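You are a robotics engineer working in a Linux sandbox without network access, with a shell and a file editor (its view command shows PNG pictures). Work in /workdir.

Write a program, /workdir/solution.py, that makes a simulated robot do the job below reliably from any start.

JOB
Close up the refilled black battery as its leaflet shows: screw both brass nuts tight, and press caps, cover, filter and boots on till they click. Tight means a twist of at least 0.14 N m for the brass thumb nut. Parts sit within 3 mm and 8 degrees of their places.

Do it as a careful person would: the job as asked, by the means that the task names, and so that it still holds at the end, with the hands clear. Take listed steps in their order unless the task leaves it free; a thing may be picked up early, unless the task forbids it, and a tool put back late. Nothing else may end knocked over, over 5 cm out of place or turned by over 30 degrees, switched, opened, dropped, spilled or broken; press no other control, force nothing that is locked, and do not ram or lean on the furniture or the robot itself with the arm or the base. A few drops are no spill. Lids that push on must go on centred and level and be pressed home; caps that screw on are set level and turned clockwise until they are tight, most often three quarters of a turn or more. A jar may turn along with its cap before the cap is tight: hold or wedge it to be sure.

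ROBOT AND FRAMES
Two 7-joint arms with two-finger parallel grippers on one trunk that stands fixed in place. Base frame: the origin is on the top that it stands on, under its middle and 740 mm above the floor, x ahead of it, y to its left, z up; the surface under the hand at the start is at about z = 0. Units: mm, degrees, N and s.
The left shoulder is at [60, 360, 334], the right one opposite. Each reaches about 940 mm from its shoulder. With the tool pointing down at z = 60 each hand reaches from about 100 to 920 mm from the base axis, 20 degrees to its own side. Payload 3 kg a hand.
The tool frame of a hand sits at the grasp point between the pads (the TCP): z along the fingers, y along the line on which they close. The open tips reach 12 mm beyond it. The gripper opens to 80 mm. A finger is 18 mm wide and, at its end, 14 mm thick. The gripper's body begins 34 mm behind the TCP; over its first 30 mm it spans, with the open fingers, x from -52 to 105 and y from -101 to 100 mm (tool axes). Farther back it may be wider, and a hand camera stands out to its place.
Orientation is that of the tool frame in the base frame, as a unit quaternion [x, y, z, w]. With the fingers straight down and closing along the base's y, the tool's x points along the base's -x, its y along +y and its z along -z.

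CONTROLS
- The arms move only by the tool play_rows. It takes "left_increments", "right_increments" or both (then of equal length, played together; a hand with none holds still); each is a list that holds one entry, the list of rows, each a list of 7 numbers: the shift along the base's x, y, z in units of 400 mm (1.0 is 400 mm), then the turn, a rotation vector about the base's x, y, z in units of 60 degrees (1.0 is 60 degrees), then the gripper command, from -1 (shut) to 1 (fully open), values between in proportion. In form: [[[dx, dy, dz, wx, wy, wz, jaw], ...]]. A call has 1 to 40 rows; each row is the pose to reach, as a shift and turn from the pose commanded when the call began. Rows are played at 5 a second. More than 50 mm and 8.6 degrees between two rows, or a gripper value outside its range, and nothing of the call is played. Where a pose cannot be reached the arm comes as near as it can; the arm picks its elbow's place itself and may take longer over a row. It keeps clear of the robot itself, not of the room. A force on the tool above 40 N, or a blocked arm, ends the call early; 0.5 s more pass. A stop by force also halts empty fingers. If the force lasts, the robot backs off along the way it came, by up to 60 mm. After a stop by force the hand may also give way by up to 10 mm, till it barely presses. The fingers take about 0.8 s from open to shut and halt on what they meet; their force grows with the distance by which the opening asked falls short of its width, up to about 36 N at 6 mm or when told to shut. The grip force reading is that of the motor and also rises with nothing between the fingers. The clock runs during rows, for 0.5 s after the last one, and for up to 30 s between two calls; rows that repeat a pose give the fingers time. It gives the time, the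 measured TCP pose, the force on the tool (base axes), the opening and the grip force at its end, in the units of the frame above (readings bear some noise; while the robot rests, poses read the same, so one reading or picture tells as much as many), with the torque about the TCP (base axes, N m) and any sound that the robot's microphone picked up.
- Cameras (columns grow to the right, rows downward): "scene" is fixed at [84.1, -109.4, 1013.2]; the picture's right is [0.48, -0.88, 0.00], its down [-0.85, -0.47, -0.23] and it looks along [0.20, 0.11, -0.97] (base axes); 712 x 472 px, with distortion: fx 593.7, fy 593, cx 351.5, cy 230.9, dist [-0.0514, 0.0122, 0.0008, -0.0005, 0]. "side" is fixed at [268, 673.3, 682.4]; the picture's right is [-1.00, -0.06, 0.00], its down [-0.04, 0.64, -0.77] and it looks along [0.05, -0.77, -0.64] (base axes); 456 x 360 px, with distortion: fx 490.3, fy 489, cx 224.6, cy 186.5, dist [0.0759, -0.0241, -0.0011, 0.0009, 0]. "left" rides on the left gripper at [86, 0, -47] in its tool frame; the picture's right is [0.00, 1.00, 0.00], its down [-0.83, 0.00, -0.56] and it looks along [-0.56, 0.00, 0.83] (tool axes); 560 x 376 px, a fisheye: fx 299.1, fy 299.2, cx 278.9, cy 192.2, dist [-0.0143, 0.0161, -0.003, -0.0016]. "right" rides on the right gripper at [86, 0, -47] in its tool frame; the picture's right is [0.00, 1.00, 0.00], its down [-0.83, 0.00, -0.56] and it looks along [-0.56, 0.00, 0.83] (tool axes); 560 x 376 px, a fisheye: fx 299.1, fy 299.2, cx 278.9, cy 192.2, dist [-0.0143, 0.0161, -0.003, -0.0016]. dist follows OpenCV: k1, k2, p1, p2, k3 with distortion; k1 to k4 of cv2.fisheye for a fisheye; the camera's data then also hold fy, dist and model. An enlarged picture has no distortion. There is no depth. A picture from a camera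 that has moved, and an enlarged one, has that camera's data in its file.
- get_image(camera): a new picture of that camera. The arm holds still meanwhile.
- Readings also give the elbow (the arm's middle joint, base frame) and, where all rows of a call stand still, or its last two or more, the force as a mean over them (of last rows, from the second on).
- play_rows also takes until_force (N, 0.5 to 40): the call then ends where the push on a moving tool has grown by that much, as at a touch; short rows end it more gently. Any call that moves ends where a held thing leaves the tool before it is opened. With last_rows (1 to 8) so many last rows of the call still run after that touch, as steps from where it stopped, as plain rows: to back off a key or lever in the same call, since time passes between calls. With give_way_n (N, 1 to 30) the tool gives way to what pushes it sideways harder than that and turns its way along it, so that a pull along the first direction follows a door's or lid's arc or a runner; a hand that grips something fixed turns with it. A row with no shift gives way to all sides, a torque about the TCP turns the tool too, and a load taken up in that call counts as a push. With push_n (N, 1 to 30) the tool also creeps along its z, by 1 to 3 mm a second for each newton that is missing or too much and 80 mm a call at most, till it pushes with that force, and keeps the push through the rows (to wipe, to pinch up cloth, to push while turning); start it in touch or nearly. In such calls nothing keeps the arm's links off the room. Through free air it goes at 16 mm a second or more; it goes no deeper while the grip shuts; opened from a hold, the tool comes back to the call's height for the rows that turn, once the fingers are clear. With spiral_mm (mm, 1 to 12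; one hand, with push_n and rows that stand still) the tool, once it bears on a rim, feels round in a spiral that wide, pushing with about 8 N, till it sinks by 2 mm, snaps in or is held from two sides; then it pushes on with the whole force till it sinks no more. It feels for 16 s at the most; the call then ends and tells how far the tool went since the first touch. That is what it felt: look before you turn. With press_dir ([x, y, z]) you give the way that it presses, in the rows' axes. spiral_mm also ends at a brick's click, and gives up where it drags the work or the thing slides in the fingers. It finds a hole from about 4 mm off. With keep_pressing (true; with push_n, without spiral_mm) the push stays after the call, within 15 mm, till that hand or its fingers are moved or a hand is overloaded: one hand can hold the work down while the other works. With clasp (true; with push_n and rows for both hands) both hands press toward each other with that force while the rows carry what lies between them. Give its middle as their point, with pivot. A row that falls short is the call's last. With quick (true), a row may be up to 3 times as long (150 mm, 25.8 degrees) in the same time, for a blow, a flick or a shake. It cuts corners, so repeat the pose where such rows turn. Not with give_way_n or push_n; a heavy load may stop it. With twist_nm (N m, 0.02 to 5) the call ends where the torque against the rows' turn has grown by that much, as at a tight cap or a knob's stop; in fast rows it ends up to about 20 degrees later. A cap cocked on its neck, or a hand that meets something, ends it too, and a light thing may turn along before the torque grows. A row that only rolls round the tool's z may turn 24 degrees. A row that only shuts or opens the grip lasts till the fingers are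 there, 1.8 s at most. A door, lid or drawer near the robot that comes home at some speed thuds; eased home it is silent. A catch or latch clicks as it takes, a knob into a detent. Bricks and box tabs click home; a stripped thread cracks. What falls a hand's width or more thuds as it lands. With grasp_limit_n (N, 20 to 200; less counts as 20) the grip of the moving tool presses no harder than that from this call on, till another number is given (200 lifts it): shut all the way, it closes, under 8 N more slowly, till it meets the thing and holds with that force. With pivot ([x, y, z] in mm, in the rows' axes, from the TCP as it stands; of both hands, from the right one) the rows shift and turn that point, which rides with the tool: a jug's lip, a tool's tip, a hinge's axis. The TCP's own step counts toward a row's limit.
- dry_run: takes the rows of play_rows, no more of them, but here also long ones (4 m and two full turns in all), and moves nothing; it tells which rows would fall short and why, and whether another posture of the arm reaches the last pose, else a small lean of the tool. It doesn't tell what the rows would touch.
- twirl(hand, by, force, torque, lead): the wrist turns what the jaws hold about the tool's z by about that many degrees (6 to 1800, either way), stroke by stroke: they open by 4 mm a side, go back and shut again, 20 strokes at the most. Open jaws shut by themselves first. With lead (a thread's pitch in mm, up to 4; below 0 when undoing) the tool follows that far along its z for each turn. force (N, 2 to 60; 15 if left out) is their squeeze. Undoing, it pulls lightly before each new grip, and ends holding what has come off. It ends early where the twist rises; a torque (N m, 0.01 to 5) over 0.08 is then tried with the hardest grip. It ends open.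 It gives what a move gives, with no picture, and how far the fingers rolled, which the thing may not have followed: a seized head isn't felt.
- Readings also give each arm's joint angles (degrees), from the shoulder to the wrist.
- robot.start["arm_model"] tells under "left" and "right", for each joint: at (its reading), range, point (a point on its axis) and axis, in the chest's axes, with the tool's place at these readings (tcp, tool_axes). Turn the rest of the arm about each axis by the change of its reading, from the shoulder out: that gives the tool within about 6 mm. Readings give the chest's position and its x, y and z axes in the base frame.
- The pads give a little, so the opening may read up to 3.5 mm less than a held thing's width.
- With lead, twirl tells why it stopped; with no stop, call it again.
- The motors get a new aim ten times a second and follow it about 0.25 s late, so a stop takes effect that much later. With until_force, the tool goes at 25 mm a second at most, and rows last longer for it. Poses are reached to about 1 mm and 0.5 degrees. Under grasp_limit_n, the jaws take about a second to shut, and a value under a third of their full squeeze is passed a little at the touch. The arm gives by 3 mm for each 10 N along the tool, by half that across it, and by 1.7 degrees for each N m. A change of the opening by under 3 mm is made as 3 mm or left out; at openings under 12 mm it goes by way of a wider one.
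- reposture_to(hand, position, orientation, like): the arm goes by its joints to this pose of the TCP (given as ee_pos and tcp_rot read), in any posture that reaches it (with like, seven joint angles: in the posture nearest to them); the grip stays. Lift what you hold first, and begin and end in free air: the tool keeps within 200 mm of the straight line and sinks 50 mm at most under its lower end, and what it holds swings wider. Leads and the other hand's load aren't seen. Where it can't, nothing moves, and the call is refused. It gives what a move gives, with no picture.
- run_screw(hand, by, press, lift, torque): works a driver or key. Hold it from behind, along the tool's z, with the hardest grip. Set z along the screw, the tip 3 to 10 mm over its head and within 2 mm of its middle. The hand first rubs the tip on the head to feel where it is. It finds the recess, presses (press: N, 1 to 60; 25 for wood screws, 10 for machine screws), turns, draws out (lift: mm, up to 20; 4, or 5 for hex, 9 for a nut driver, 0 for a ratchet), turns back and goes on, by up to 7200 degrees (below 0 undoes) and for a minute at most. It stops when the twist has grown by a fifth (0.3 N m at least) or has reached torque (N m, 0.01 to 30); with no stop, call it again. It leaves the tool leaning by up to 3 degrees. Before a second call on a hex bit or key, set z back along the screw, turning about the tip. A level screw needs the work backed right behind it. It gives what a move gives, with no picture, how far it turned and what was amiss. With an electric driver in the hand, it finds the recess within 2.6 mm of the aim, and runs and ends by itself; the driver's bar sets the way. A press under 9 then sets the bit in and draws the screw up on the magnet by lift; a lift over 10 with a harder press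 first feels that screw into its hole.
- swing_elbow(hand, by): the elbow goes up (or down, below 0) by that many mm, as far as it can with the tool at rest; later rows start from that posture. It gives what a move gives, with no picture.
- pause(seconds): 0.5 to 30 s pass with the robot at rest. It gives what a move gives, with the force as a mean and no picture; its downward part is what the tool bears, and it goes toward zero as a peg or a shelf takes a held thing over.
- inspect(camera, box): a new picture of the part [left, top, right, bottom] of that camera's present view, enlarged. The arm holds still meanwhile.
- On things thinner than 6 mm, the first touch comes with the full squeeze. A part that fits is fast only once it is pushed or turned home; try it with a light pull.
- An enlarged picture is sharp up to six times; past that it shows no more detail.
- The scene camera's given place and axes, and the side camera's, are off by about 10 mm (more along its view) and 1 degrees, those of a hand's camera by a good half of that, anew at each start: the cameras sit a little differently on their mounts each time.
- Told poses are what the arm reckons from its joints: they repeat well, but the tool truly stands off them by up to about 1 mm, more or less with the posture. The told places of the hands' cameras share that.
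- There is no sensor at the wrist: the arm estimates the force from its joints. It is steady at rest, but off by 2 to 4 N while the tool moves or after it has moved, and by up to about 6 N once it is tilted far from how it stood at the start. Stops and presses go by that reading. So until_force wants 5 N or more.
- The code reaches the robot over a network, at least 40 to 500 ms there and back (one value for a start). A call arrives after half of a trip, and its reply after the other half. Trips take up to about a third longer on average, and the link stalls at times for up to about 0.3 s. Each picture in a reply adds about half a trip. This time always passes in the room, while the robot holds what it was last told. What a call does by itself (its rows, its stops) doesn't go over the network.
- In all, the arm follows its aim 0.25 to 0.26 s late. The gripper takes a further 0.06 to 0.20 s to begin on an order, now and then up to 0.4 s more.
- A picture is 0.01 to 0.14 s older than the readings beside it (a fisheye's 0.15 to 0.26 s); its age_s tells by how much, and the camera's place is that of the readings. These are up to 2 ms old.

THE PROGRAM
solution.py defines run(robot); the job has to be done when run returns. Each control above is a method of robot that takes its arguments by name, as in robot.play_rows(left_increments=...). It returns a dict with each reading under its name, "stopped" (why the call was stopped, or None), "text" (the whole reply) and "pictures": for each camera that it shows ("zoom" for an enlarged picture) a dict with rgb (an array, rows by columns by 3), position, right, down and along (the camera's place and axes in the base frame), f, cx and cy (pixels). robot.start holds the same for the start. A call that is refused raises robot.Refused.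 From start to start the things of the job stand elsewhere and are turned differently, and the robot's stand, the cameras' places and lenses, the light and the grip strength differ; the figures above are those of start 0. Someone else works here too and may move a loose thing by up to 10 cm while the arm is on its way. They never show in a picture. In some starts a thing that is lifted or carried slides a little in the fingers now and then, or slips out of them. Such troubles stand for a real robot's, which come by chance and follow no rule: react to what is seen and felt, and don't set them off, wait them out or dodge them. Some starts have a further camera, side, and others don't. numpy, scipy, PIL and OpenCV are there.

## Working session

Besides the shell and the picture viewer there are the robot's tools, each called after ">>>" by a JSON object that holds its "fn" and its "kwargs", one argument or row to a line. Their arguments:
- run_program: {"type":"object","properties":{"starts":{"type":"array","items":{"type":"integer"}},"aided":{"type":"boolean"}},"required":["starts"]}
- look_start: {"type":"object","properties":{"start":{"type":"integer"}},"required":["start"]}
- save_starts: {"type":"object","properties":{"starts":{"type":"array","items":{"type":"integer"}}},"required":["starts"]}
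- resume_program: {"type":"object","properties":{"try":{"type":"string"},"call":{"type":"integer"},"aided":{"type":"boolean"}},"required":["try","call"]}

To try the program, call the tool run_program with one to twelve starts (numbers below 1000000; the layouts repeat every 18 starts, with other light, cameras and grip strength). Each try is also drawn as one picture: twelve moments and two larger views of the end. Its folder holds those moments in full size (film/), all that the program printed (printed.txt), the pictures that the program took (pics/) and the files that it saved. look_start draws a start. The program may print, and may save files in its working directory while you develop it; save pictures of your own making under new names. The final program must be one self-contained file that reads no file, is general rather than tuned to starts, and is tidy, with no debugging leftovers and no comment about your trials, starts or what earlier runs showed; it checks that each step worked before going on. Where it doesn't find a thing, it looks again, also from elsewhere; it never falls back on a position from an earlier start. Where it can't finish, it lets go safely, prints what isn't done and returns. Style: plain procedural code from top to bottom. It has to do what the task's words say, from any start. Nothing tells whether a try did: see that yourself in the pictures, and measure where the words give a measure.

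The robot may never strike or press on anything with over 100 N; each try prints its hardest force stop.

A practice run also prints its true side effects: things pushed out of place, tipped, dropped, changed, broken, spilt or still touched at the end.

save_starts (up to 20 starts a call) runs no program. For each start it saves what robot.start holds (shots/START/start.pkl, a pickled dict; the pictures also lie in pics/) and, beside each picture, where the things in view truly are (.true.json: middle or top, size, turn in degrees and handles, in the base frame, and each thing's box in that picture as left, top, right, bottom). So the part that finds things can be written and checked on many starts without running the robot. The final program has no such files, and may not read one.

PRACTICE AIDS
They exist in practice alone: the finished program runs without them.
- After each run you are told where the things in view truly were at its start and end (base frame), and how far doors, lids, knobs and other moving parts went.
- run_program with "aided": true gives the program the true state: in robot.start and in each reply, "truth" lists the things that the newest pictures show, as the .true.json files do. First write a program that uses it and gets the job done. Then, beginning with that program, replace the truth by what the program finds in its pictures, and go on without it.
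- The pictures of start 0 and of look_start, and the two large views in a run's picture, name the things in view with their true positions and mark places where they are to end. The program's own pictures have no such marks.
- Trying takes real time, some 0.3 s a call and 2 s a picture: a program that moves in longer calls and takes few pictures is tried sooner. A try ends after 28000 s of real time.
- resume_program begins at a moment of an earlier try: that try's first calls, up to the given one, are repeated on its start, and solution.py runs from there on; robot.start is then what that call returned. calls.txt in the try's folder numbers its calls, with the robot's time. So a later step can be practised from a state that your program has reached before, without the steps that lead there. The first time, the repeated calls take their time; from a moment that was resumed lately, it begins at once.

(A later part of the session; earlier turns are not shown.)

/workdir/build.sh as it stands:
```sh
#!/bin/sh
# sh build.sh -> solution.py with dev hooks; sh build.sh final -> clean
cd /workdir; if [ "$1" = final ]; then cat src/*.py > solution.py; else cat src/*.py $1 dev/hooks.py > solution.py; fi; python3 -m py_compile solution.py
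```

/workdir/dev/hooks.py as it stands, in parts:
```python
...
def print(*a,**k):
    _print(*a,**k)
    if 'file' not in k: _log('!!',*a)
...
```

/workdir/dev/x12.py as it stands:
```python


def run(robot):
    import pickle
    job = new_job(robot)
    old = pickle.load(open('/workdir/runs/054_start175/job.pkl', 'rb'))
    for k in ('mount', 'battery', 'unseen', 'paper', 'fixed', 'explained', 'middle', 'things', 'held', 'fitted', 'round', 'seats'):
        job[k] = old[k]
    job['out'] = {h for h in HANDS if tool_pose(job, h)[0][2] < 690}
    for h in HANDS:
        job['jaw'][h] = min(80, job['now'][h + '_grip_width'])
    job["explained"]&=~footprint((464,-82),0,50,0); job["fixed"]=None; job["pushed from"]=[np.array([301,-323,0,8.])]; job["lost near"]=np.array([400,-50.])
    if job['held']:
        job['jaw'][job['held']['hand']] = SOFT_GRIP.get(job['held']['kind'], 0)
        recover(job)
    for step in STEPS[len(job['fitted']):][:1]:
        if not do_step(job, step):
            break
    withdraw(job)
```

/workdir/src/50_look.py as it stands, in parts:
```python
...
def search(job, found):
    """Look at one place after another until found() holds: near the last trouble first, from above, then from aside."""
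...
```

>>> {"fn": "run_program", "kwargs": {
  "starts": [219,220,221,222,223,224]
}}

```text
start 219: the program ran to its end; ended at 1364 s after 739 calls; force stops 0; side effects: none; picture: runs/060_start219/film.png
truly, at the start (base frame, mm): refilled battery middle [214.0, -45.0, 58.0], turned 114.0 degrees; terminal spacer middle [114.0, -65.0, 5.0], turned -130.0 degrees; terminal spacer middle [94.0, -113.0, 5.0], turned -61.0 degrees; rubber valve cap middle [383.0, 111.0, 6.0], turned 177.0 degrees; rubber valve cap middle [410.0, -43.0, 6.0], turned 86.0 degrees; rubber valve cap middle [154.0, 152.0, 6.0], turned -132.0 degrees; rubber valve cap middle [60.0, -214.0, 6.0], turned 94.0 degrees; rubber valve cap middle [276.0, -201.0, 6.0], turned -174.0 degrees; rubber valve cap middle [384.0, -78.0, 6.0], turned -115.0 degrees; long valve cover middle [237.0, 161.0, 7.0], turned -96.0 degrees; white vent filter middle [364.0, -173.0, 9.0], turned 60.0 degrees; brass thumb nut middle [333.0, -303.0, 6.0], turned 86.0 degrees; brass thumb nut middle [329.0, -111.0, 6.0], turned -168.0 degrees; red terminal boot middle [320.0, -46.0, 15.0], turned 117.0 degrees; black terminal boot middle [114.0, -205.0, 15.0], turned 52.0 degrees; leaflet middle [544.0, -167.0, 133.0], turned -91.0 degrees
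truly, at the end (base frame, mm): refilled battery middle [213.0, -43.0, 58.0], turned 112.0 degrees; terminal spacer middle [163.0, 3.0, 98.0], turned 110.0 degrees; terminal spacer middle [208.0, -111.0, 98.0], turned -169.0 degrees; rubber valve cap middle [253.0, -90.0, 86.0], turned -168.0 degrees; rubber valve cap middle [235.0, -47.0, 86.0], turned 33.0 degrees; rubber valve cap middle [218.0, -3.0, 86.0], turned -147.0 degrees; rubber valve cap middle [209.0, 19.0, 86.0], turned 146.0 degrees; rubber valve cap middle [244.0, -68.0, 86.0], turned -31.0 degrees; rubber valve cap middle [226.0, -25.0, 86.0], turned -149.0 degrees; long valve cover middle [231.0, -36.0, 87.0], turned -68.0 degrees; white vent filter middle [185.0, -54.0, 95.0], turned -74.0 degrees; brass thumb nut middle [163.0, 3.0, 108.0], turned -68.0 degrees; brass thumb nut middle [208.0, -111.0, 108.0], turned -129.0 degrees; red terminal boot middle [208.0, -111.0, 105.0], turned -158.0 degrees; black terminal boot middle [163.0, 3.0, 105.0], turned -47.0 degrees
The battery is closed up.

start 220: the program ran to its end; ended at 1337 s after 726 calls; force stops 0; side effects: none; picture: runs/060_start220/film.png
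truly, at the start (base frame, mm): refilled battery middle [261.0, -30.0, 58.0], turned -101.0 degrees; terminal spacer middle [358.0, 87.0, 5.0], turned 176.0 degrees; terminal spacer middle [149.0, 8.0, 5.0], turned 50.0 degrees; rubber valve cap middle [398.0, 0.0, 6.0], turned 83.0 degrees; rubber valve cap middle [352.0, 181.0, 6.0], turned -33.0 degrees; rubber valve cap middle [398.0, 55.0, 6.0], turned 76.0 degrees; rubber valve cap middle [254.0, 138.0, 6.0], turned 163.0 degrees; rubber valve cap middle [210.0, 184.0, 6.0], turned -179.0 degrees; rubber valve cap middle [241.0, 261.0, 6.0], turned 127.0 degrees; long valve cover middle [126.0, 198.0, 7.0], turned 89.0 degrees; white vent filter middle [432.0, 18.0, 9.0], turned 64.0 degrees; brass thumb nut middle [348.0, -47.0, 6.0], turned -102.0 degrees; brass thumb nut middle [352.0, -185.0, 6.0], turned 35.0 degrees; red terminal boot middle [130.0, -148.0, 15.0], turned 163.0 degrees; black terminal boot middle [403.0, -64.0, 15.0], turned 16.0 degrees; leaflet middle [611.0, -10.0, 133.0], turned -83.0 degrees
truly, at the end (base frame, mm): refilled battery middle [264.0, -30.0, 58.0], turned -101.0 degrees; terminal spacer middle [305.0, 24.0, 98.0], turned 54.0 degrees; terminal spacer middle [281.0, -96.0, 98.0], turned 27.0 degrees; rubber valve cap middle [238.0, -61.0, 86.0], turned -3.0 degrees; rubber valve cap middle [252.0, 8.0, 86.0], turned -62.0 degrees; rubber valve cap middle [247.0, -15.0, 86.0], turned -9.0 degrees; rubber valve cap middle [243.0, -38.0, 86.0], turned -1.0 degrees; rubber valve cap middle [257.0, 31.0, 86.0], turned 135.0 degrees; rubber valve cap middle [234.0, -84.0, 86.0], turned 101.0 degrees; long valve cover middle [245.0, -27.0, 87.0], turned 79.0 degrees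; white vent filter middle [294.0, -36.0, 95.0], turned 28.0 degrees; brass thumb nut middle [281.0, -96.0, 108.0], turned -60.0 degrees; brass thumb nut middle [305.0, 24.0, 108.0], turned 26.0 degrees; red terminal boot middle [305.0, 24.0, 105.0], turned 177.0 degrees; black terminal boot middle [281.0, -96.0, 105.0], turned 79.0 degrees
cover: the cover slipped out of the fingers
nut: the nut is not tight
The battery is closed up.

start 221: the program ran to its end; ended at 1348 s after 686 calls; force stops 0; side effects: none; picture: runs/060_start221/film.png
truly, at the start (base frame, mm): refilled battery middle [344.0, -103.0, 58.0], turned -1.0 degrees; terminal spacer middle [321.0, -319.0, 5.0], turned 10.0 degrees; terminal spacer middle [236.0, -38.0, 5.0], turned -133.0 degrees; rubber valve cap middle [289.0, 164.0, 6.0], turned -91.0 degrees; rubber valve cap middle [100.0, -98.0, 6.0], turned 177.0 degrees; rubber valve cap middle [311.0, 115.0, 6.0], turned -110.0 degrees; rubber valve cap middle [280.0, -217.0, 6.0], turned -90.0 degrees; rubber valve cap middle [114.0, -9.0, 6.0], turned 120.0 degrees; rubber valve cap middle [121.0, -56.0, 6.0], turned -161.0 degrees; long valve cover middle [401.0, 71.0, 7.0], turned -107.0 degrees; white vent filter middle [295.0, -254.0, 9.0], turned -36.0 degrees; brass thumb nut middle [245.0, -312.0, 6.0], turned 5.0 degrees; brass thumb nut middle [420.0, -312.0, 6.0], turned -57.0 degrees; red terminal boot middle [53.0, -148.0, 15.0], turned -148.0 degrees; black terminal boot middle [373.0, -207.0, 15.0], turned 43.0 degrees; leaflet middle [612.0, -217.0, 133.0], turned -86.0 degrees
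truly, at the end (base frame, mm): refilled battery middle [344.0, -103.0, 58.0], turned -1.0 degrees; terminal spacer middle [283.0, -72.0, 98.0], turned -80.0 degrees; terminal spacer middle [405.0, -74.0, 98.0], turned -40.0 degrees; rubber valve cap middle [332.0, -122.0, 86.0], turned -48.0 degrees; rubber valve cap middle [355.0, -122.0, 86.0], turned -95.0 degrees; rubber valve cap middle [285.0, -122.0, 86.0], turned -39.0 degrees; rubber valve cap middle [402.0, -123.0, 86.0], turned 162.0 degrees; rubber valve cap middle [308.0, -122.0, 86.0], turned 148.0 degrees; rubber valve cap middle [379.0, -123.0, 86.0], turned 180.0 degrees; long valve cover middle [344.0, -122.0, 87.0], turned 179.0 degrees; white vent filter middle [344.0, -72.0, 95.0], turned -38.0 degrees; brass thumb nut middle [405.0, -74.0, 108.0], turned 16.0 degrees; brass thumb nut middle [283.0, -73.0, 108.0], turned -119.0 degrees; red terminal boot middle [283.0, -73.0, 105.0], turned 157.0 degrees; black terminal boot middle [405.0, -74.0, 105.0], turned -67.0 degrees
The battery is closed up.

start 222: the program ran to its end; ended at 1313 s after 752 calls; force stops 0; side effects: none; picture: runs/060_start222/film.png
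truly, at the start (base frame, mm): refilled battery middle [323.0, 9.0, 58.0], turned 94.0 degrees; terminal spacer middle [220.0, 103.0, 5.0], turned -75.0 degrees; terminal spacer middle [414.0, 48.0, 5.0], turned -156.0 degrees; rubber valve cap middle [185.0, -53.0, 6.0], turned -152.0 degrees; rubber valve cap middle [258.0, 188.0, 6.0], turned -165.0 degrees; rubber valve cap middle [414.0, -19.0, 6.0], turned -170.0 degrees; rubber valve cap middle [349.0, -125.0, 6.0], turned 113.0 degrees; rubber valve cap middle [260.0, 229.0, 6.0], turned -25.0 degrees; rubber valve cap middle [226.0, 184.0, 6.0], turned 84.0 degrees; long valve cover middle [405.0, 200.0, 7.0], turned -98.0 degrees; white vent filter middle [146.0, -130.0, 9.0], turned -132.0 degrees; brass thumb nut middle [462.0, 88.0, 6.0], turned -145.0 degrees; brass thumb nut middle [235.0, -168.0, 6.0], turned 104.0 degrees; red terminal boot middle [171.0, -4.0, 15.0], turned 0.0 degrees; black terminal boot middle [226.0, -28.0, 15.0], turned 165.0 degrees; leaflet middle [609.0, -69.0, 133.0], turned -84.0 degrees
truly, at the end (base frame, mm): refilled battery middle [322.0, 10.0, 58.0], turned 94.0 degrees; terminal spacer middle [296.0, -53.0, 98.0], turned -55.0 degrees; terminal spacer middle [289.0, 69.0, 98.0], turned 139.0 degrees; rubber valve cap middle [339.0, 46.0, 86.0], turned -118.0 degrees; rubber valve cap middle [342.0, -1.0, 86.0], turned 156.0 degrees; rubber valve cap middle [337.0, 70.0, 86.0], turned -72.0 degrees; rubber valve cap middle [340.0, 23.0, 86.0], turned 122.0 degrees; rubber valve cap middle [345.0, -48.0, 86.0], turned -47.0 degrees; rubber valve cap middle [343.0, -24.0, 86.0], turned 13.0 degrees; long valve cover middle [341.0, 11.0, 87.0], turned -86.0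 degrees; white vent filter middle [291.0, 8.0, 95.0], turned -173.0 degrees; brass thumb nut middle [296.0, -53.0, 108.0], turned 122.0 degrees; brass thumb nut middle [288.0, 69.0, 108.0], turned 100.0 degrees; red terminal boot middle [296.0, -53.0, 105.0], turned -64.0 degrees; black terminal boot middle [288.0, 69.0, 105.0], turned 169.0 degrees
cap: the cap slipped out of the fingers
nut: the nut slipped out of the fingers
nut: the nut rests otherwise than it seemed from afar
The battery is closed up.

start 223: the program ran to its end; ended at 1125 s after 702 calls; force stops 0; side effects: none; picture: runs/060_start223/film.png
truly, at the start (base frame, mm): refilled battery middle [170.0, 28.0, 58.0], turned -24.0 degrees; terminal spacer middle [133.0, 134.0, 5.0], turned -17.0 degrees; terminal spacer middle [264.0, -196.0, 5.0], turned -15.0 degrees; rubber valve cap middle [397.0, -68.0, 6.0], turned -90.0 degrees; rubber valve cap middle [220.0, 271.0, 6.0], turned -47.0 degrees; rubber valve cap middle [304.0, 201.0, 6.0], turned 53.0 degrees; rubber valve cap middle [327.0, 28.0, 6.0], turned 138.0 degrees; rubber valve cap middle [331.0, -23.0, 6.0], turned 64.0 degrees; long valve cover middle [407.0, 229.0, 7.0], turned -110.0 degrees; white vent filter middle [186.0, -112.0, 9.0], turned -123.0 degrees; brass thumb nut middle [470.0, -202.0, 6.0], turned -23.0 degrees; brass thumb nut middle [328.0, 159.0, 6.0], turned 34.0 degrees; red terminal boot middle [343.0, -129.0, 15.0], turned -88.0 degrees; black terminal boot middle [289.0, -141.0, 15.0], turned 150.0 degrees; leaflet middle [621.0, 46.0, 133.0], turned -89.0 degrees; leaflet middle [582.0, 510.0, 133.0], turned -90.0 degrees
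truly, at the end (base frame, mm): refilled battery middle [170.0, 29.0, 58.0], turned -24.0 degrees; terminal spacer middle [237.0, 32.0, 98.0], turned -124.0 degrees; terminal spacer middle [126.0, 82.0, 98.0], turned 147.0 degrees; rubber valve cap middle [130.0, 26.0, 86.0], turned -29.0 degrees; rubber valve cap middle [216.0, -12.0, 86.0], turned -9.0 degrees; rubber valve cap middle [194.0, -2.0, 86.0], turned 50.0 degrees; rubber valve cap middle [108.0, 36.0, 86.0], turned 102.0 degrees; rubber valve cap middle [173.0, 7.0, 86.0], turned 152.0 degrees; rubber valve cap middle [151.0, 17.0, 86.0], turned 94.0 degrees; long valve cover middle [162.0, 12.0, 87.0], turned -24.0 degrees; white vent filter middle [182.0, 58.0, 95.0], turned -126.0 degrees; brass thumb nut middle [238.0, 32.0, 108.0], turned -15.0 degrees; brass thumb nut middle [126.0, 81.0, 108.0], turned 39.0 degrees; red terminal boot middle [126.0, 81.0, 105.0], turned -41.0 degrees; black terminal boot middle [238.0, 32.0, 105.0], turned 115.0 degrees
cap: the cap is no longer where it was seen
The battery is closed up.

start 224: the program ran to its end; ended at 1801 s after 1014 calls; force stops 0; side effects: none; picture: runs/060_start224/film.png
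truly, at the start (base frame, mm): refilled battery middle [56.0, 160.0, 58.0], turned -121.0 degrees; terminal spacer middle [287.0, 265.0, 5.0], turned 55.0 degrees; terminal spacer middle [342.0, 361.0, 5.0], turned -16.0 degrees; rubber valve cap middle [335.0, 104.0, 6.0], turned -174.0 degrees; rubber valve cap middle [165.0, 442.0, 6.0], turned 67.0 degrees; rubber valve cap middle [73.0, 517.0, 6.0], turned 160.0 degrees; rubber valve cap middle [283.0, 332.0, 6.0], turned -34.0 degrees; rubber valve cap middle [214.0, 104.0, 6.0], turned -47.0 degrees; rubber valve cap middle [220.0, 342.0, 6.0], turned 88.0 degrees; long valve cover middle [253.0, 472.0, 7.0], turned 90.0 degrees; white vent filter middle [224.0, 301.0, 9.0], turned 163.0 degrees; brass thumb nut middle [340.0, 402.0, 6.0], turned 33.0 degrees; brass thumb nut middle [325.0, 9.0, 6.0], turned -133.0 degrees; red terminal boot middle [382.0, 122.0, 15.0], turned 83.0 degrees; black terminal boot middle [117.0, 24.0, 15.0], turned 57.0 degrees; steel knurled nut middle [237.0, 718.0, 138.0], turned -78.0 degrees
truly, at the end (base frame, mm): refilled battery middle [56.0, 160.0, 58.0], turned -121.0 degrees; terminal spacer middle [113.0, 197.0, 98.0], turned 26.0 degrees; terminal spacer middle [50.0, 92.0, 98.0], turned 159.0 degrees; rubber valve cap middle [58.0, 200.0, 86.0], turned -169.0 degrees; rubber valve cap middle [10.0, 119.0, 86.0], turned 83.0 degrees; rubber valve cap middle [22.0, 139.0, 86.0], turned 174.0 degrees; rubber valve cap middle [46.0, 180.0, 86.0], turned -104.0 degrees; rubber valve cap middle [70.0, 220.0, 86.0], turned -130.0 degrees; rubber valve cap middle [34.0, 159.0, 86.0], turned 24.0 degrees; long valve cover middle [40.0, 169.0, 87.0], turned 59.0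 degrees; white vent filter middle [83.0, 144.0, 96.0], turned -172.0 degrees; brass thumb nut middle [50.0, 92.0, 108.0], turned -159.0 degrees; brass thumb nut middle [113.0, 196.0, 108.0], turned -129.0 degrees; red terminal boot middle [113.0, 196.0, 105.0], turned 154.0 degrees; black terminal boot middle [50.0, 92.0, 105.0], turned 138.0 degrees
cap: the cap is no longer where it was seen
The battery is closed up.
```

```bash
cd /workdir && cp solution.py dev/solution_final_059.py && md5sum solution.py && python3 - <<'E'
L=[l.split() for l in open('runs/060_start220/calls.txt')]
# runs of play_rows
i=0
while i<len(L):
    j=i
    while j<len(L) and L[j][3]==L[i][3]: j+=1
    if j-i>=14: print(L[i][0],L[j-1][0],L[i][1],L[j-1][1],L[i][3],j-i)
    i=j
E
cat runs/060_start220/printed.txt; grep -l "not tight" runs/*/printed.txt; cat dev/mk.sh; cat tr.sh f.sh
```

```text
a64e18a4d4a0eddab3cc80fd46a663ca  solution.py
430 501 713.1 884.5 play_rows 72
513 540 903.7 963.2 play_rows 28
602 669 1081.0 1242.0 play_rows 68
cover: the cover slipped out of the fingers
nut: the nut is not tight
The battery is closed up.
runs/035_start100/printed.txt
runs/049_start148/printed.txt
runs/050_start152/printed.txt
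runs/051_start170/printed.txt
runs/060_start220/printed.txt
#!/bin/sh
# mk.sh RUN_startS NSTEPS 'extra python' : resume template that takes over the old job
cat > /workdir/dev/x12.py <<F


def run(robot):
    import pickle
    job = new_job(robot)
    old = pickle.load(open('/workdir/runs/$1/job.pkl', 'rb'))
    for k in ('mount', 'battery', 'unseen', 'paper', 'fixed', 'explained', 'middle', 'things', 'held', 'fitted', 'round', 'seats'):
        job[k] = old[k]
    job['out'] = {h for h in HANDS if tool_pose(job, h)[0][2] < 690}
    for h in HANDS:
        job['jaw'][h] = min(80, job['now'][h + '_grip_width'])
    $3
    if job['held']:
        job['jaw'][job['held']['hand']] = SOFT_GRIP.get(job['held']['kind'], 0)
        recover(job)
    for step in STEPS[len(job['fitted']):][:$2]:
        if not do_step(job, step):
            break
    withdraw(job)
F
sh /workdir/build.sh dev/x12.py
#!/bin/sh
# tr.sh run from to
awk -v a=${2:-0} -v b=${3:-99999} '{if ($1 ~ /^[0-9]+$/) n=$1; if (n>=a && n<=b) print}' runs/$1*/trace.txt | sed -e 's/ (the readings are from after the stop); the commanded pose is now the measured one//' -e 's/ (right hand)//;s/ (left hand)//;s/the force on the tool passed its limit at 40 N/LIMIT/;s/stopped in row/row/;s/<_run_module_as_main//;s/, /,/g' | cut -c1-${4:-170}
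#!/bin/bash
# f.sh run pattern before after width
n=$(grep -n -m1 -E "$2" runs/$1/trace.txt | cut -d: -f1); echo "=== $1"; sed -n "$((n-$3)),$((n+$4))p" runs/$1/trace.txt | sed -e 's/ (the readings are from after the stop)//;s/; the commanded pose is now the measured one//' -e 's/ (right hand)//;s/ (left hand)//;s/, /,/g' -e 's/Tz [-0-9.]* //' -e 's/the arm would //;s/another posture of the arm reaches the last pose/OTHERPOSTURE/;s/no clear posture reaches the last pose from here/NOPOSTURE/;s/row [0-9,]* (row/(row/;s/the force on the tool passed its limit at/LIMIT/;s/<set_on//;s/<fetch//' | cut -c1-${5:-150}
```

```bash
cd /workdir && n=$(grep -n -m1 "not tight" runs/051_start170/trace.txt | cut -d: -f1); echo $n; grep -n -E "roll|not tight" runs/051_start170/trace.txt | awk -F: -v n=$n '$1>n-36 && $1<n+60' | cut -c1-230 | sed -e 's/, /,/g' | awk 'NR%1==0' | head -50; sed -n 500,545p runs/060_start220/calls.txt | tr '\n' ';'
```

```text
687
653:701 1261.0 roll<stroke  r [113.7,195.9,117.3] F [1.8,-5.4,0.4] Tz -0.01 w 17.0 17.2  right hand out of reach,approached as far as the arm can: row 13 (row 13: the arm would meet the robot's body; short by 0.0 mm and 11.0 
655:703 1264.4 roll<stroke  r [113.9,196.8,118.1] F [-0.2,-0.2,-0.6] Tz 0.07 w 27.0 0.1  
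657:705 1269.7 roll<stroke  r [114.0,196.8,117.9] F [0.3,0.9,1.4] Tz 0.05 w 16.7 38.7  
659:707 1272.7 roll<stroke  r [114.1,196.9,117.8] F [2.1,0.5,-0.4] Tz 0.09 w 26.7 0.2  
661:709 1278.2 roll<stroke  r [114.1,196.9,117.6] F [1.7,-0.1,1.0] Tz 0.06 w 16.7 38.8  
663:711 1281.0 roll<stroke  r [113.9,197.2,118.4] F [2.3,1.6,1.4] Tz 0.08 w 26.7 0.0  
665:713 1286.3 roll<stroke  r [114.2,197.1,118.4] F [0.3,1.5,0.4] Tz -0.05 w 16.7 39.2  
667:715 1289.1 roll<stroke  r [114.1,197.1,117.9] F [1.0,1.5,-1.1] Tz 0.1 w 26.7 0.1  
669:717 1294.3 roll<stroke  r [114.4,197.1,118.0] F [3.4,0.6,0.4] Tz 0.09 w 16.7 38.6 {'twist_nm': 0.28} 
671:719 1297.2 roll<stroke  r [114.1,196.4,117.9] F [-1.1,-0.7,-0.1] Tz -0.06 w 26.7 0.1  
673:721 1304.2 roll<stroke  r [114.4,196.4,117.9] F [0.4,-0.8,0.8] Tz 0.08 w 17.0 39.1 {'twist_nm': 0.28} 
675:723 1307.2 roll<stroke  r [113.6,196.8,117.5] F [1.7,0.4,0.6] Tz 0.06 w 27.0 0.1  
677:725 1312.5 roll<stroke  r [114.4,196.8,117.4] F [0.6,0.8,-0.7] Tz 0.02 w 17.0 39.2 {'twist_nm': 0.28} 
679:727 1315.5 roll<stroke  r [113.5,196.6,117.7] F [0.4,1.3,0.4] Tz 0.14 w 27.0 0.0  
681:729 1320.8 roll<stroke  r [113.9,196.8,117.7] F [0.3,0.7,1.9] Tz 0.03 w 16.7 38.9 {'twist_nm': 0.28} 
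683:731 1323.6 roll<stroke  r [113.7,196.8,117.9] F [1.1,0.6,0.2] Tz 0.16 w 26.7 0.1  
685:733 1329.5 roll<stroke  r [113.8,196.7,117.7] F [1.0,-0.7,0.9] Tz 0.07 w 17.0 39.0 {'twist_nm': 0.28} 
687:!! nut: the nut is not tight
706:756 1350.4 roll<stroke  r [113.8,196.1,117.1] F [1.0,0.3,0.1] Tz 0.12 w 27.0 0.0  
708:758 1355.9 roll<stroke  r [113.7,195.8,117.3] F [1.8,-0.3,-0.7] Tz -0.02 w 17.0 18.3  
710:760 1359.5 roll<stroke  r [114.0,196.6,117.0] F [1.4,0.2,0.3] Tz 0.0 w 27.0 0.1  
712:762 1365.2 roll<stroke  r [113.7,196.0,117.1] F [0.5,-0.2,1.2] Tz -0.06 w 17.0 17.7  
714:764 1368.6 roll<stroke  r [113.9,196.3,116.7] F [0.8,0.8,0.0] Tz 0.04 w 27.0 0.1  
716:766 1374.2 roll<stroke  r [113.7,195.9,116.8] F [2.1,0.6,1.9] Tz -0.14 w 17.0 18.5  
718:768 1377.7 roll<stroke  r [114.2,196.0,117.0] F [0.8,0.9,0.0] Tz 0.16 w 27.0 0.1  
720:770 1383.6 roll<stroke  r [113.8,196.0,117.0] F [1.6,-0.6,1.1] Tz 0.0 w 17.0 18.1  
722:772 1387.0 roll<stroke  r [114.5,196.1,117.3] F [0.2,2.1,0.2] Tz 0.13 w 27.0 0.1  
724:774 1392.7 roll<stroke  r [113.7,196.0,117.0] F [-1.2,-0.1,2.6] Tz 0.06 w 17.0 18.0  
726:776 1396.3 roll<stroke  r [114.0,196.2,117.0] F [2.5,0.3,-0.4] Tz 0.06 w 27.0 0.0  
728:778 1401.8 roll<stroke  r [113.8,196.2,116.9] F [1.9,-0.7,0.4] Tz 0.13 w 17.0 17.4  
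730:780 1405.2 roll<stroke  r [113.9,196.1,116.5] F [0.7,-1.3,0.9] Tz 0.08 w 27.0 0.0  
732:782 1410.9 roll<stroke  r [113.8,196.0,116.9] F [0.7,-0.3,4.0] Tz -0.03 w 17.0 17.3  
734:784 1414.1 roll<stroke  r [113.7,196.3,117.5] F [1.6,0.5,-0.3] Tz 0.02 w 27.0 0.1  
736:786 1419.4 roll<stroke  r [113.7,196.3,117.2] F [3.1,1.7,0.3] Tz -0.04 w 16.7 39.3  
738:788 1422.2 roll<stroke  r [113.8,196.5,116.9] F [0.4,0.0,-0.5] Tz 0.12 w 26.7 0.1  
740:790 1427.5 roll<stroke  r [113.9,196.0,116.9] F [1.3,1.1,-0.3] Tz 0.02 w 16.7 39.1  
742:792 1430.3 roll<stroke  r [113.9,196.1,116.5] F [0.7,0.6,-0.6] Tz 0.13 w 26.7 0.1  
744:794 1435.6 roll<stroke  r [113.8,196.2,116.5] F [1.0,-0.8,0.7] Tz 0.07 w 16.7 38.5  
746:796 1438.5 roll<stroke  r [113.7,196.5,117.4] F [1.8,-0.5,-1.1] Tz 0.02 w 26.7 0.1  
500 883.2 s play_rows;501 884.5 s play_rows;502 884.7 s dry_run;503 886.3 s play_rows;504 886.5 s dry_run;505 891.0 s play_rows;506 893.8 s play_rows;507 894.0 s inspect;508 895.3 s play_rows;509 895.5 s inspect;510 901.9 s play_rows;511 902.1 s dry_run;512 902.3 s dry_run;513 903.7 s play_rows;514 905.4 s play_rows;515 909.3 s play_rows;516 910.5 s play_rows;517 913.8 s play_rows;518 915.3 s play_rows;519 919.1 s play_rows;520 920.4 s play_rows;521 923.7 s play_rows;522 925.3 s play_rows;523 929.2 s play_rows;524 930.5 s play_rows;525 933.7 s play_rows;526 935.2 s play_rows;527 939.1 s play_rows;528 940.4 s play_rows;529 941.9 s play_rows;530 943.3 s play_rows;531 947.2 s play_rows;532 948.5 s play_rows;533 950.0 s play_rows;534 951.4 s play_rows;535 955.3 s play_rows;536 956.6 s play_rows;537 958.1 s play_rows;538 959.3 s play_rows;539 961.9 s play_rows;540 963.2 s play_rows;541 963.4 s dry_run;542 964.7 s play_rows;543 964.9 s inspect;544 966.6 s play_rows;545 967.9 s play_rows;
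```

```bash
cd /workdir && cat > solution.py <<'E'
import numpy as np


def run(robot):
    s = robot.start
    hand = min(("left", "right"), key=lambda h: s[h + "_ee_pos"][2])
    print("stopped:", s["stopped"], "Tz", s[hand + "_ft_torque"][2])

    def nut():
        r = robot.get_image(camera=hand)
        return [(t.get("turn"), t.get("middle")) for t in r["truth"] if "thumb" in str(t)][:2] or r["truth"][:1]

    def rows(angle, jaw, n):
        r = robot.play_rows(**{hand + "_increments": [[[0, 0, 0, 0, 0, angle / 60, jaw]] * n]}, grasp_limit_n=200)
        return r[hand + "_ft_torque"][2]

    rows(0, -0.32, 3)
    rows(8, -0.32, 3)
    print("free Tz", rows(-2, -0.32, 5), nut())
    print("gripped Tz", rows(0, -1, 6), nut())
    print("turning Tz", [rows(-1.0, -1, 4) for _ in range(8)], nut())
    print("open Tz", rows(0, -0.32, 5), nut())
E
```

```text
(no output)
```

>>> {"fn": "resume_program", "kwargs": {
  "try": "060_start220",
  "call": 539,
  "aided": true
}}

```text
start 220: the program ran to its end; ended at 983 s after 17 calls; force stops 0; side effects: none; picture: runs/061_start220/film.png
truly, at the start (base frame, mm): refilled battery middle [261.0, -30.0, 58.0], turned -101.0 degrees; terminal spacer middle [358.0, 87.0, 5.0], turned 176.0 degrees; terminal spacer middle [149.0, 8.0, 5.0], turned 50.0 degrees; rubber valve cap middle [398.0, 0.0, 6.0], turned 83.0 degrees; rubber valve cap middle [352.0, 181.0, 6.0], turned -33.0 degrees; rubber valve cap middle [398.0, 55.0, 6.0], turned 76.0 degrees; rubber valve cap middle [254.0, 138.0, 6.0], turned 163.0 degrees; rubber valve cap middle [210.0, 184.0, 6.0], turned -179.0 degrees; rubber valve cap middle [241.0, 261.0, 6.0], turned 127.0 degrees; long valve cover middle [126.0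, 198.0, 7.0], turned 89.0 degrees; white vent filter middle [432.0, 18.0, 9.0], turned 64.0 degrees; brass thumb nut middle [348.0, -47.0, 6.0], turned -102.0 degrees; brass thumb nut middle [352.0, -185.0, 6.0], turned 35.0 degrees; red terminal boot middle [130.0, -148.0, 15.0], turned 163.0 degrees; black terminal boot middle [403.0, -64.0, 15.0], turned 16.0 degrees; leaflet middle [611.0, -10.0, 133.0], turned -83.0 degrees
truly, at the end (base frame, mm): refilled battery middle [264.0, -30.0, 58.0], turned -101.0 degrees; terminal spacer middle [305.0, 24.0, 98.0], turned 54.0 degrees; terminal spacer middle [281.0, -96.0, 99.0], turned 30.0 degrees; rubber valve cap middle [238.0, -61.0, 86.0], turned -3.0 degrees; rubber valve cap middle [252.0, 8.0, 86.0], turned -62.0 degrees; rubber valve cap middle [247.0, -15.0, 86.0], turned -9.0 degrees; rubber valve cap middle [257.0, 31.0, 86.0], turned 135.0 degrees; rubber valve cap middle [234.0, -84.0, 86.0], turned 101.0 degrees; long valve cover middle [245.0, -27.0, 87.0], turned 79.0 degrees; white vent filter middle [294.0, -36.0, 95.0], turned 28.0 degrees; brass thumb nut middle [348.0, -47.0, 6.0], turned -102.0 degrees; brass thumb nut middle [305.0, 24.0, 108.0], turned 25.0 degrees; red terminal boot middle [130.0, -148.0, 15.0], turned 163.0 degrees; black terminal boot middle [403.0, -64.0, 15.0], turned 16.0 degrees; leaflet middle [611.0, -10.0, 133.0], turned -83.0 degrees; corroded battery middle [268.0, 345.0, 53.0], turned -96.0 degrees
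stopped: stopped in row 6 (left hand): the torque grew by the amount asked; the commanded pose is now the measured one Tz -0.08
free Tz -0.1 [(None, None), (None, None)]
gripped Tz -0.13 [(None, None), (None, None)]
turning Tz [-0.02, 0.03, -0.04, -0.03, -0.07, -0.05, -0.03, 0.0] [(None, None), (None, None)]
open Tz -0.17 [(None, None), (None, None)]
```

```bash
cd /workdir && cp solution.py dev/probe_tight.py && cp dev/solution_final_059.py solution.py && md5sum solution.py runs/060_start224/solution.py
```

```text
a64e18a4d4a0eddab3cc80fd46a663ca  solution.py
a64e18a4d4a0eddab3cc80fd46a663ca  runs/060_start224/solution.py
```

```bash
cd /workdir && python3 -c "
import json,glob
d=json.load(open(glob.glob('shots/0/**/*scene*.true.json',recursive=True)[0])); d=d if isinstance(d,list) else d[list(d)[0]]
print([t for t in d if 'thumb' in str(t)][:1])" ; cat > solution.py <<'E'
import numpy as np


def run(robot):
    s = robot.start
    hand = min(("left", "right"), key=lambda h: s[h + "_ee_pos"][2])

    def nut():
        r = robot.get_image(camera=hand)
        return [[v for k, v in t.items() if "turn" in k or "yaw" in k] for t in r["truth"] if "thumb" in str(t)]

    def play(rows, **o):
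        return robot.play_rows(**{hand + "_increments": [rows]}, **o)

    def heading(r):
        from scipy.spatial.transform import Rotation
        m = Rotation.from_quat(r[hand + "_tcp_rot"]).as_matrix()
        return np.degrees(np.arctan2(-m[0, 1], m[1, 1]))

    def roll(angle, jaw, step, **o):
        count = int(np.ceil(abs(angle) / step)) + 1
        return play([[0, 0, 0, 0, 0, angle * k / 60, jaw] for k in np.minimum(np.arange(1, count + 2) / count, 1).tolist()], **o)

    r = play([[0] * 6 + [-0.32]] * 2)
    home = heading(r) + 14
    for jaw, twists in ((-0.32, (0.06, 0.1, 0.1, 0.14, 0.14, 0.14, 0.18, 0.18, 0.22, 0.28)), (-1, (0.28, 0.28, 0.32, 0.32, 0.36, 0.36, 0.4, 0.45, 0.5))):
        for twist in twists:
            roll((home - heading(r) + 180) % 360 - 180, -0.32, 22)
            play([[0] * 6 + [jaw]] * 2, grasp_limit_n=200)
            r = roll(-40, jaw, 40 / 14, twist_nm=twist)
            print("open" if jaw > -1 else "grip", twist, str(r["stopped"])[:18], nut() if jaw == -1 else "")
            r = play([[0] * 6 + [-0.32]] * 2)
E
```

```text
Traceback (most recent call last):
  File "<string>", line 4, in <module>
    print([t for t in d if 'thumb' in str(t)][:1])
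                      ^
TypeError: 'float' object is not iterable
```

>>> {"fn": "resume_program", "kwargs": {
  "try": "060_start220",
  "call": 539,
  "aided": true
}}

```text
start 220: the program ran to its end; ended at 1118 s after 86 calls; force stops 0; side effects: none; picture: runs/062_start220/film.png
truly, at the start (base frame, mm): refilled battery middle [261.0, -30.0, 58.0], turned -101.0 degrees; terminal spacer middle [358.0, 87.0, 5.0], turned 176.0 degrees; terminal spacer middle [149.0, 8.0, 5.0], turned 50.0 degrees; rubber valve cap middle [398.0, 0.0, 6.0], turned 83.0 degrees; rubber valve cap middle [352.0, 181.0, 6.0], turned -33.0 degrees; rubber valve cap middle [398.0, 55.0, 6.0], turned 76.0 degrees; rubber valve cap middle [254.0, 138.0, 6.0], turned 163.0 degrees; rubber valve cap middle [210.0, 184.0, 6.0], turned -179.0 degrees; rubber valve cap middle [241.0, 261.0, 6.0], turned 127.0 degrees; long valve cover middle [126.0, 198.0, 7.0], turned 89.0 degrees; white vent filter middle [432.0, 18.0, 9.0], turned 64.0 degrees; brass thumb nut middle [348.0, -47.0, 6.0], turned -102.0 degrees; brass thumb nut middle [352.0, -185.0, 6.0], turned 35.0 degrees; red terminal boot middle [130.0, -148.0, 15.0], turned 163.0 degrees; black terminal boot middle [403.0, -64.0, 15.0], turned 16.0 degrees; leaflet middle [611.0, -10.0, 133.0], turned -83.0 degrees
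truly, at the end (base frame, mm): refilled battery middle [264.0, -31.0, 58.0], turned -101.0 degrees; terminal spacer middle [306.0, 23.0, 98.0], turned 53.0 degrees; terminal spacer middle [281.0, -96.0, 99.0], turned 29.0 degrees; long valve cover middle [246.0, -27.0, 87.0], turned 79.0 degrees; white vent filter middle [295.0, -37.0, 95.0], turned 27.0 degrees; brass thumb nut middle [348.0, -47.0, 6.0], turned -102.0 degrees; brass thumb nut middle [306.0, 23.0, 108.0], turned 22.0 degrees; red terminal boot middle [130.0, -148.0, 15.0], turned 163.0 degrees; black terminal boot middle [403.0, -64.0, 15.0], turned 16.0 degrees; leaflet middle [611.0, -10.0, 133.0], turned -83.0 degrees; corroded battery middle [268.0, 345.0, 53.0], turned -96.0 degrees; plate pack middle [265.0, -316.0, 60.0], turned -90.0 degrees; plate pack middle [371.0, -316.0, 60.0], turned -90.0 degrees; plate pack middle [265.0, -378.0, 60.0], turned -90.0 degrees; plate pack middle [371.0, -378.0, 60.0], turned -90.0 degrees; drying board middle [318.0, -378.0, 10.0], turned -90.0 degrees
open 0.06 stopped in row 5 ( 
open 0.1 None 
open 0.1 None 
open 0.14 None 
open 0.14 None 
open 0.14 None 
open 0.18 None 
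open 0.18 None 
open 0.22 None 
open 0.28 None 
grip 0.28 None [[-102.0], [25.0]]
grip 0.28 stopped in row 7 ( [[-102.0], [25.0]]
grip 0.32 stopped in row 7 ( [[-102.0], [25.0]]
grip 0.32 None [[-102.0], [24.0]]
grip 0.36 None [[-102.0], [24.0]]
grip 0.36 None [[-102.0], [23.0]]
grip 0.4 None [[-102.0], [23.0]]
grip 0.45 None [[-102.0], [22.0]]
grip 0.5 None [[-102.0], [22.0]]
```

```bash
cd /workdir && cp solution.py dev/probe_tight.py && cp dev/solution_final_059.py solution.py && md5sum solution.py runs/060_start224/solution.py
```

```text
a64e18a4d4a0eddab3cc80fd46a663ca  solution.py
a64e18a4d4a0eddab3cc80fd46a663ca  runs/060_start224/solution.py
```

```bash
cd /workdir && grep -c "not tight" runs/035_start100/printed.txt runs/049_start148/printed.txt runs/050_start152/printed.txt runs/051_start170/printed.txt; python3 - <<'E'
import re,glob,collections,numpy as np
rows=[]
for f in sorted(glob.glob('runs/0[345]*/trace.txt')):
    cur=[]
    for l in open(f):
        if "'twist_nm': 0.28" in l:
            g=re.search(r' w ([\d.]+) ([\d.]+)',l); cur.append((float(g[2]),'torque grew' in l))
        if l.startswith('== STEP') and cur:
            rows.append((f.split('/')[1],np.mean([c[0] for c in cur]),len(cur))); cur=[]
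print(len(rows),sorted(collections.Counter(r[2] for r in rows).items()))
F=np.array([r[1] for r in rows]);N=np.array([r[2] for r in rows])
for lo in range(26,46,2):
    m=(F>=lo)&(F<lo+2)
    if m.any(): print(lo,m.sum(),N[m].mean().round(2),N[m].max())
print([(r[0],round(float(r[1]),1),r[2]) for r in rows if r[2]>=3])
E
```

```text
runs/035_start100/printed.txt:1
runs/049_start148/printed.txt:1
runs/050_start152/printed.txt:1
runs/051_start170/printed.txt:1
249 [(1, 175), (2, 48), (3, 15), (4, 4), (5, 3), (6, 2), (7, 2)]
26 6 2.0 3
28 14 1.36 3
30 24 1.79 7
32 36 1.5 5
34 38 1.74 5
36 47 1.62 7
38 25 1.56 6
40 23 1.13 2
42 28 1.07 2
44 8 1.0 1
[('030_start55', 34.8, 5), ('030_start56', 27.5, 3), ('030_start62', 33.3, 3), ('030_start64', 37.3, 3), ('030_start64', 37.0, 4), ('031_start69', 33.9, 5), ('035_start100', 31.0, 7), ('035_start105', 29.9, 3), ('035_start110', 39.9, 3), ('035_start80', 35.3, 3), ('037_start103', 35.0, 5), ('042_start132', 32.1, 3), ('042_start134', 36.1, 3), ('042_start135', 31.1, 3), ('049_start143', 31.1, 4), ('049_start145', 32.8, 4), ('049_start146', 30.9, 3), ('049_start148', 36.1, 7), ('049_start149', 35.8, 3), ('050_start152', 37.9, 6), ('050_start157', 36.0, 3), ('051_start169', 32.9, 3), ('051_start170', 39.0, 6), ('054_start174', 38.1, 3), ('054_start177', 36.2, 3), ('054_start179', 34.9, 4)]
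```

```bash
cd /workdir && cmp solution.py runs/059_start207/solution.py && cmp solution.py runs/060_start224/solution.py && echo same && grep -c "slipped out" runs/059_*/printed.txt runs/060_*/printed.txt | grep -v ":0"
```

```text
same
runs/059_start207/printed.txt:2
runs/059_start209/printed.txt:1
runs/059_start211/printed.txt:2
runs/059_start215/printed.txt:1
runs/059_start218/printed.txt:2
runs/060_start220/printed.txt:1
runs/060_start222/printed.txt:2
```

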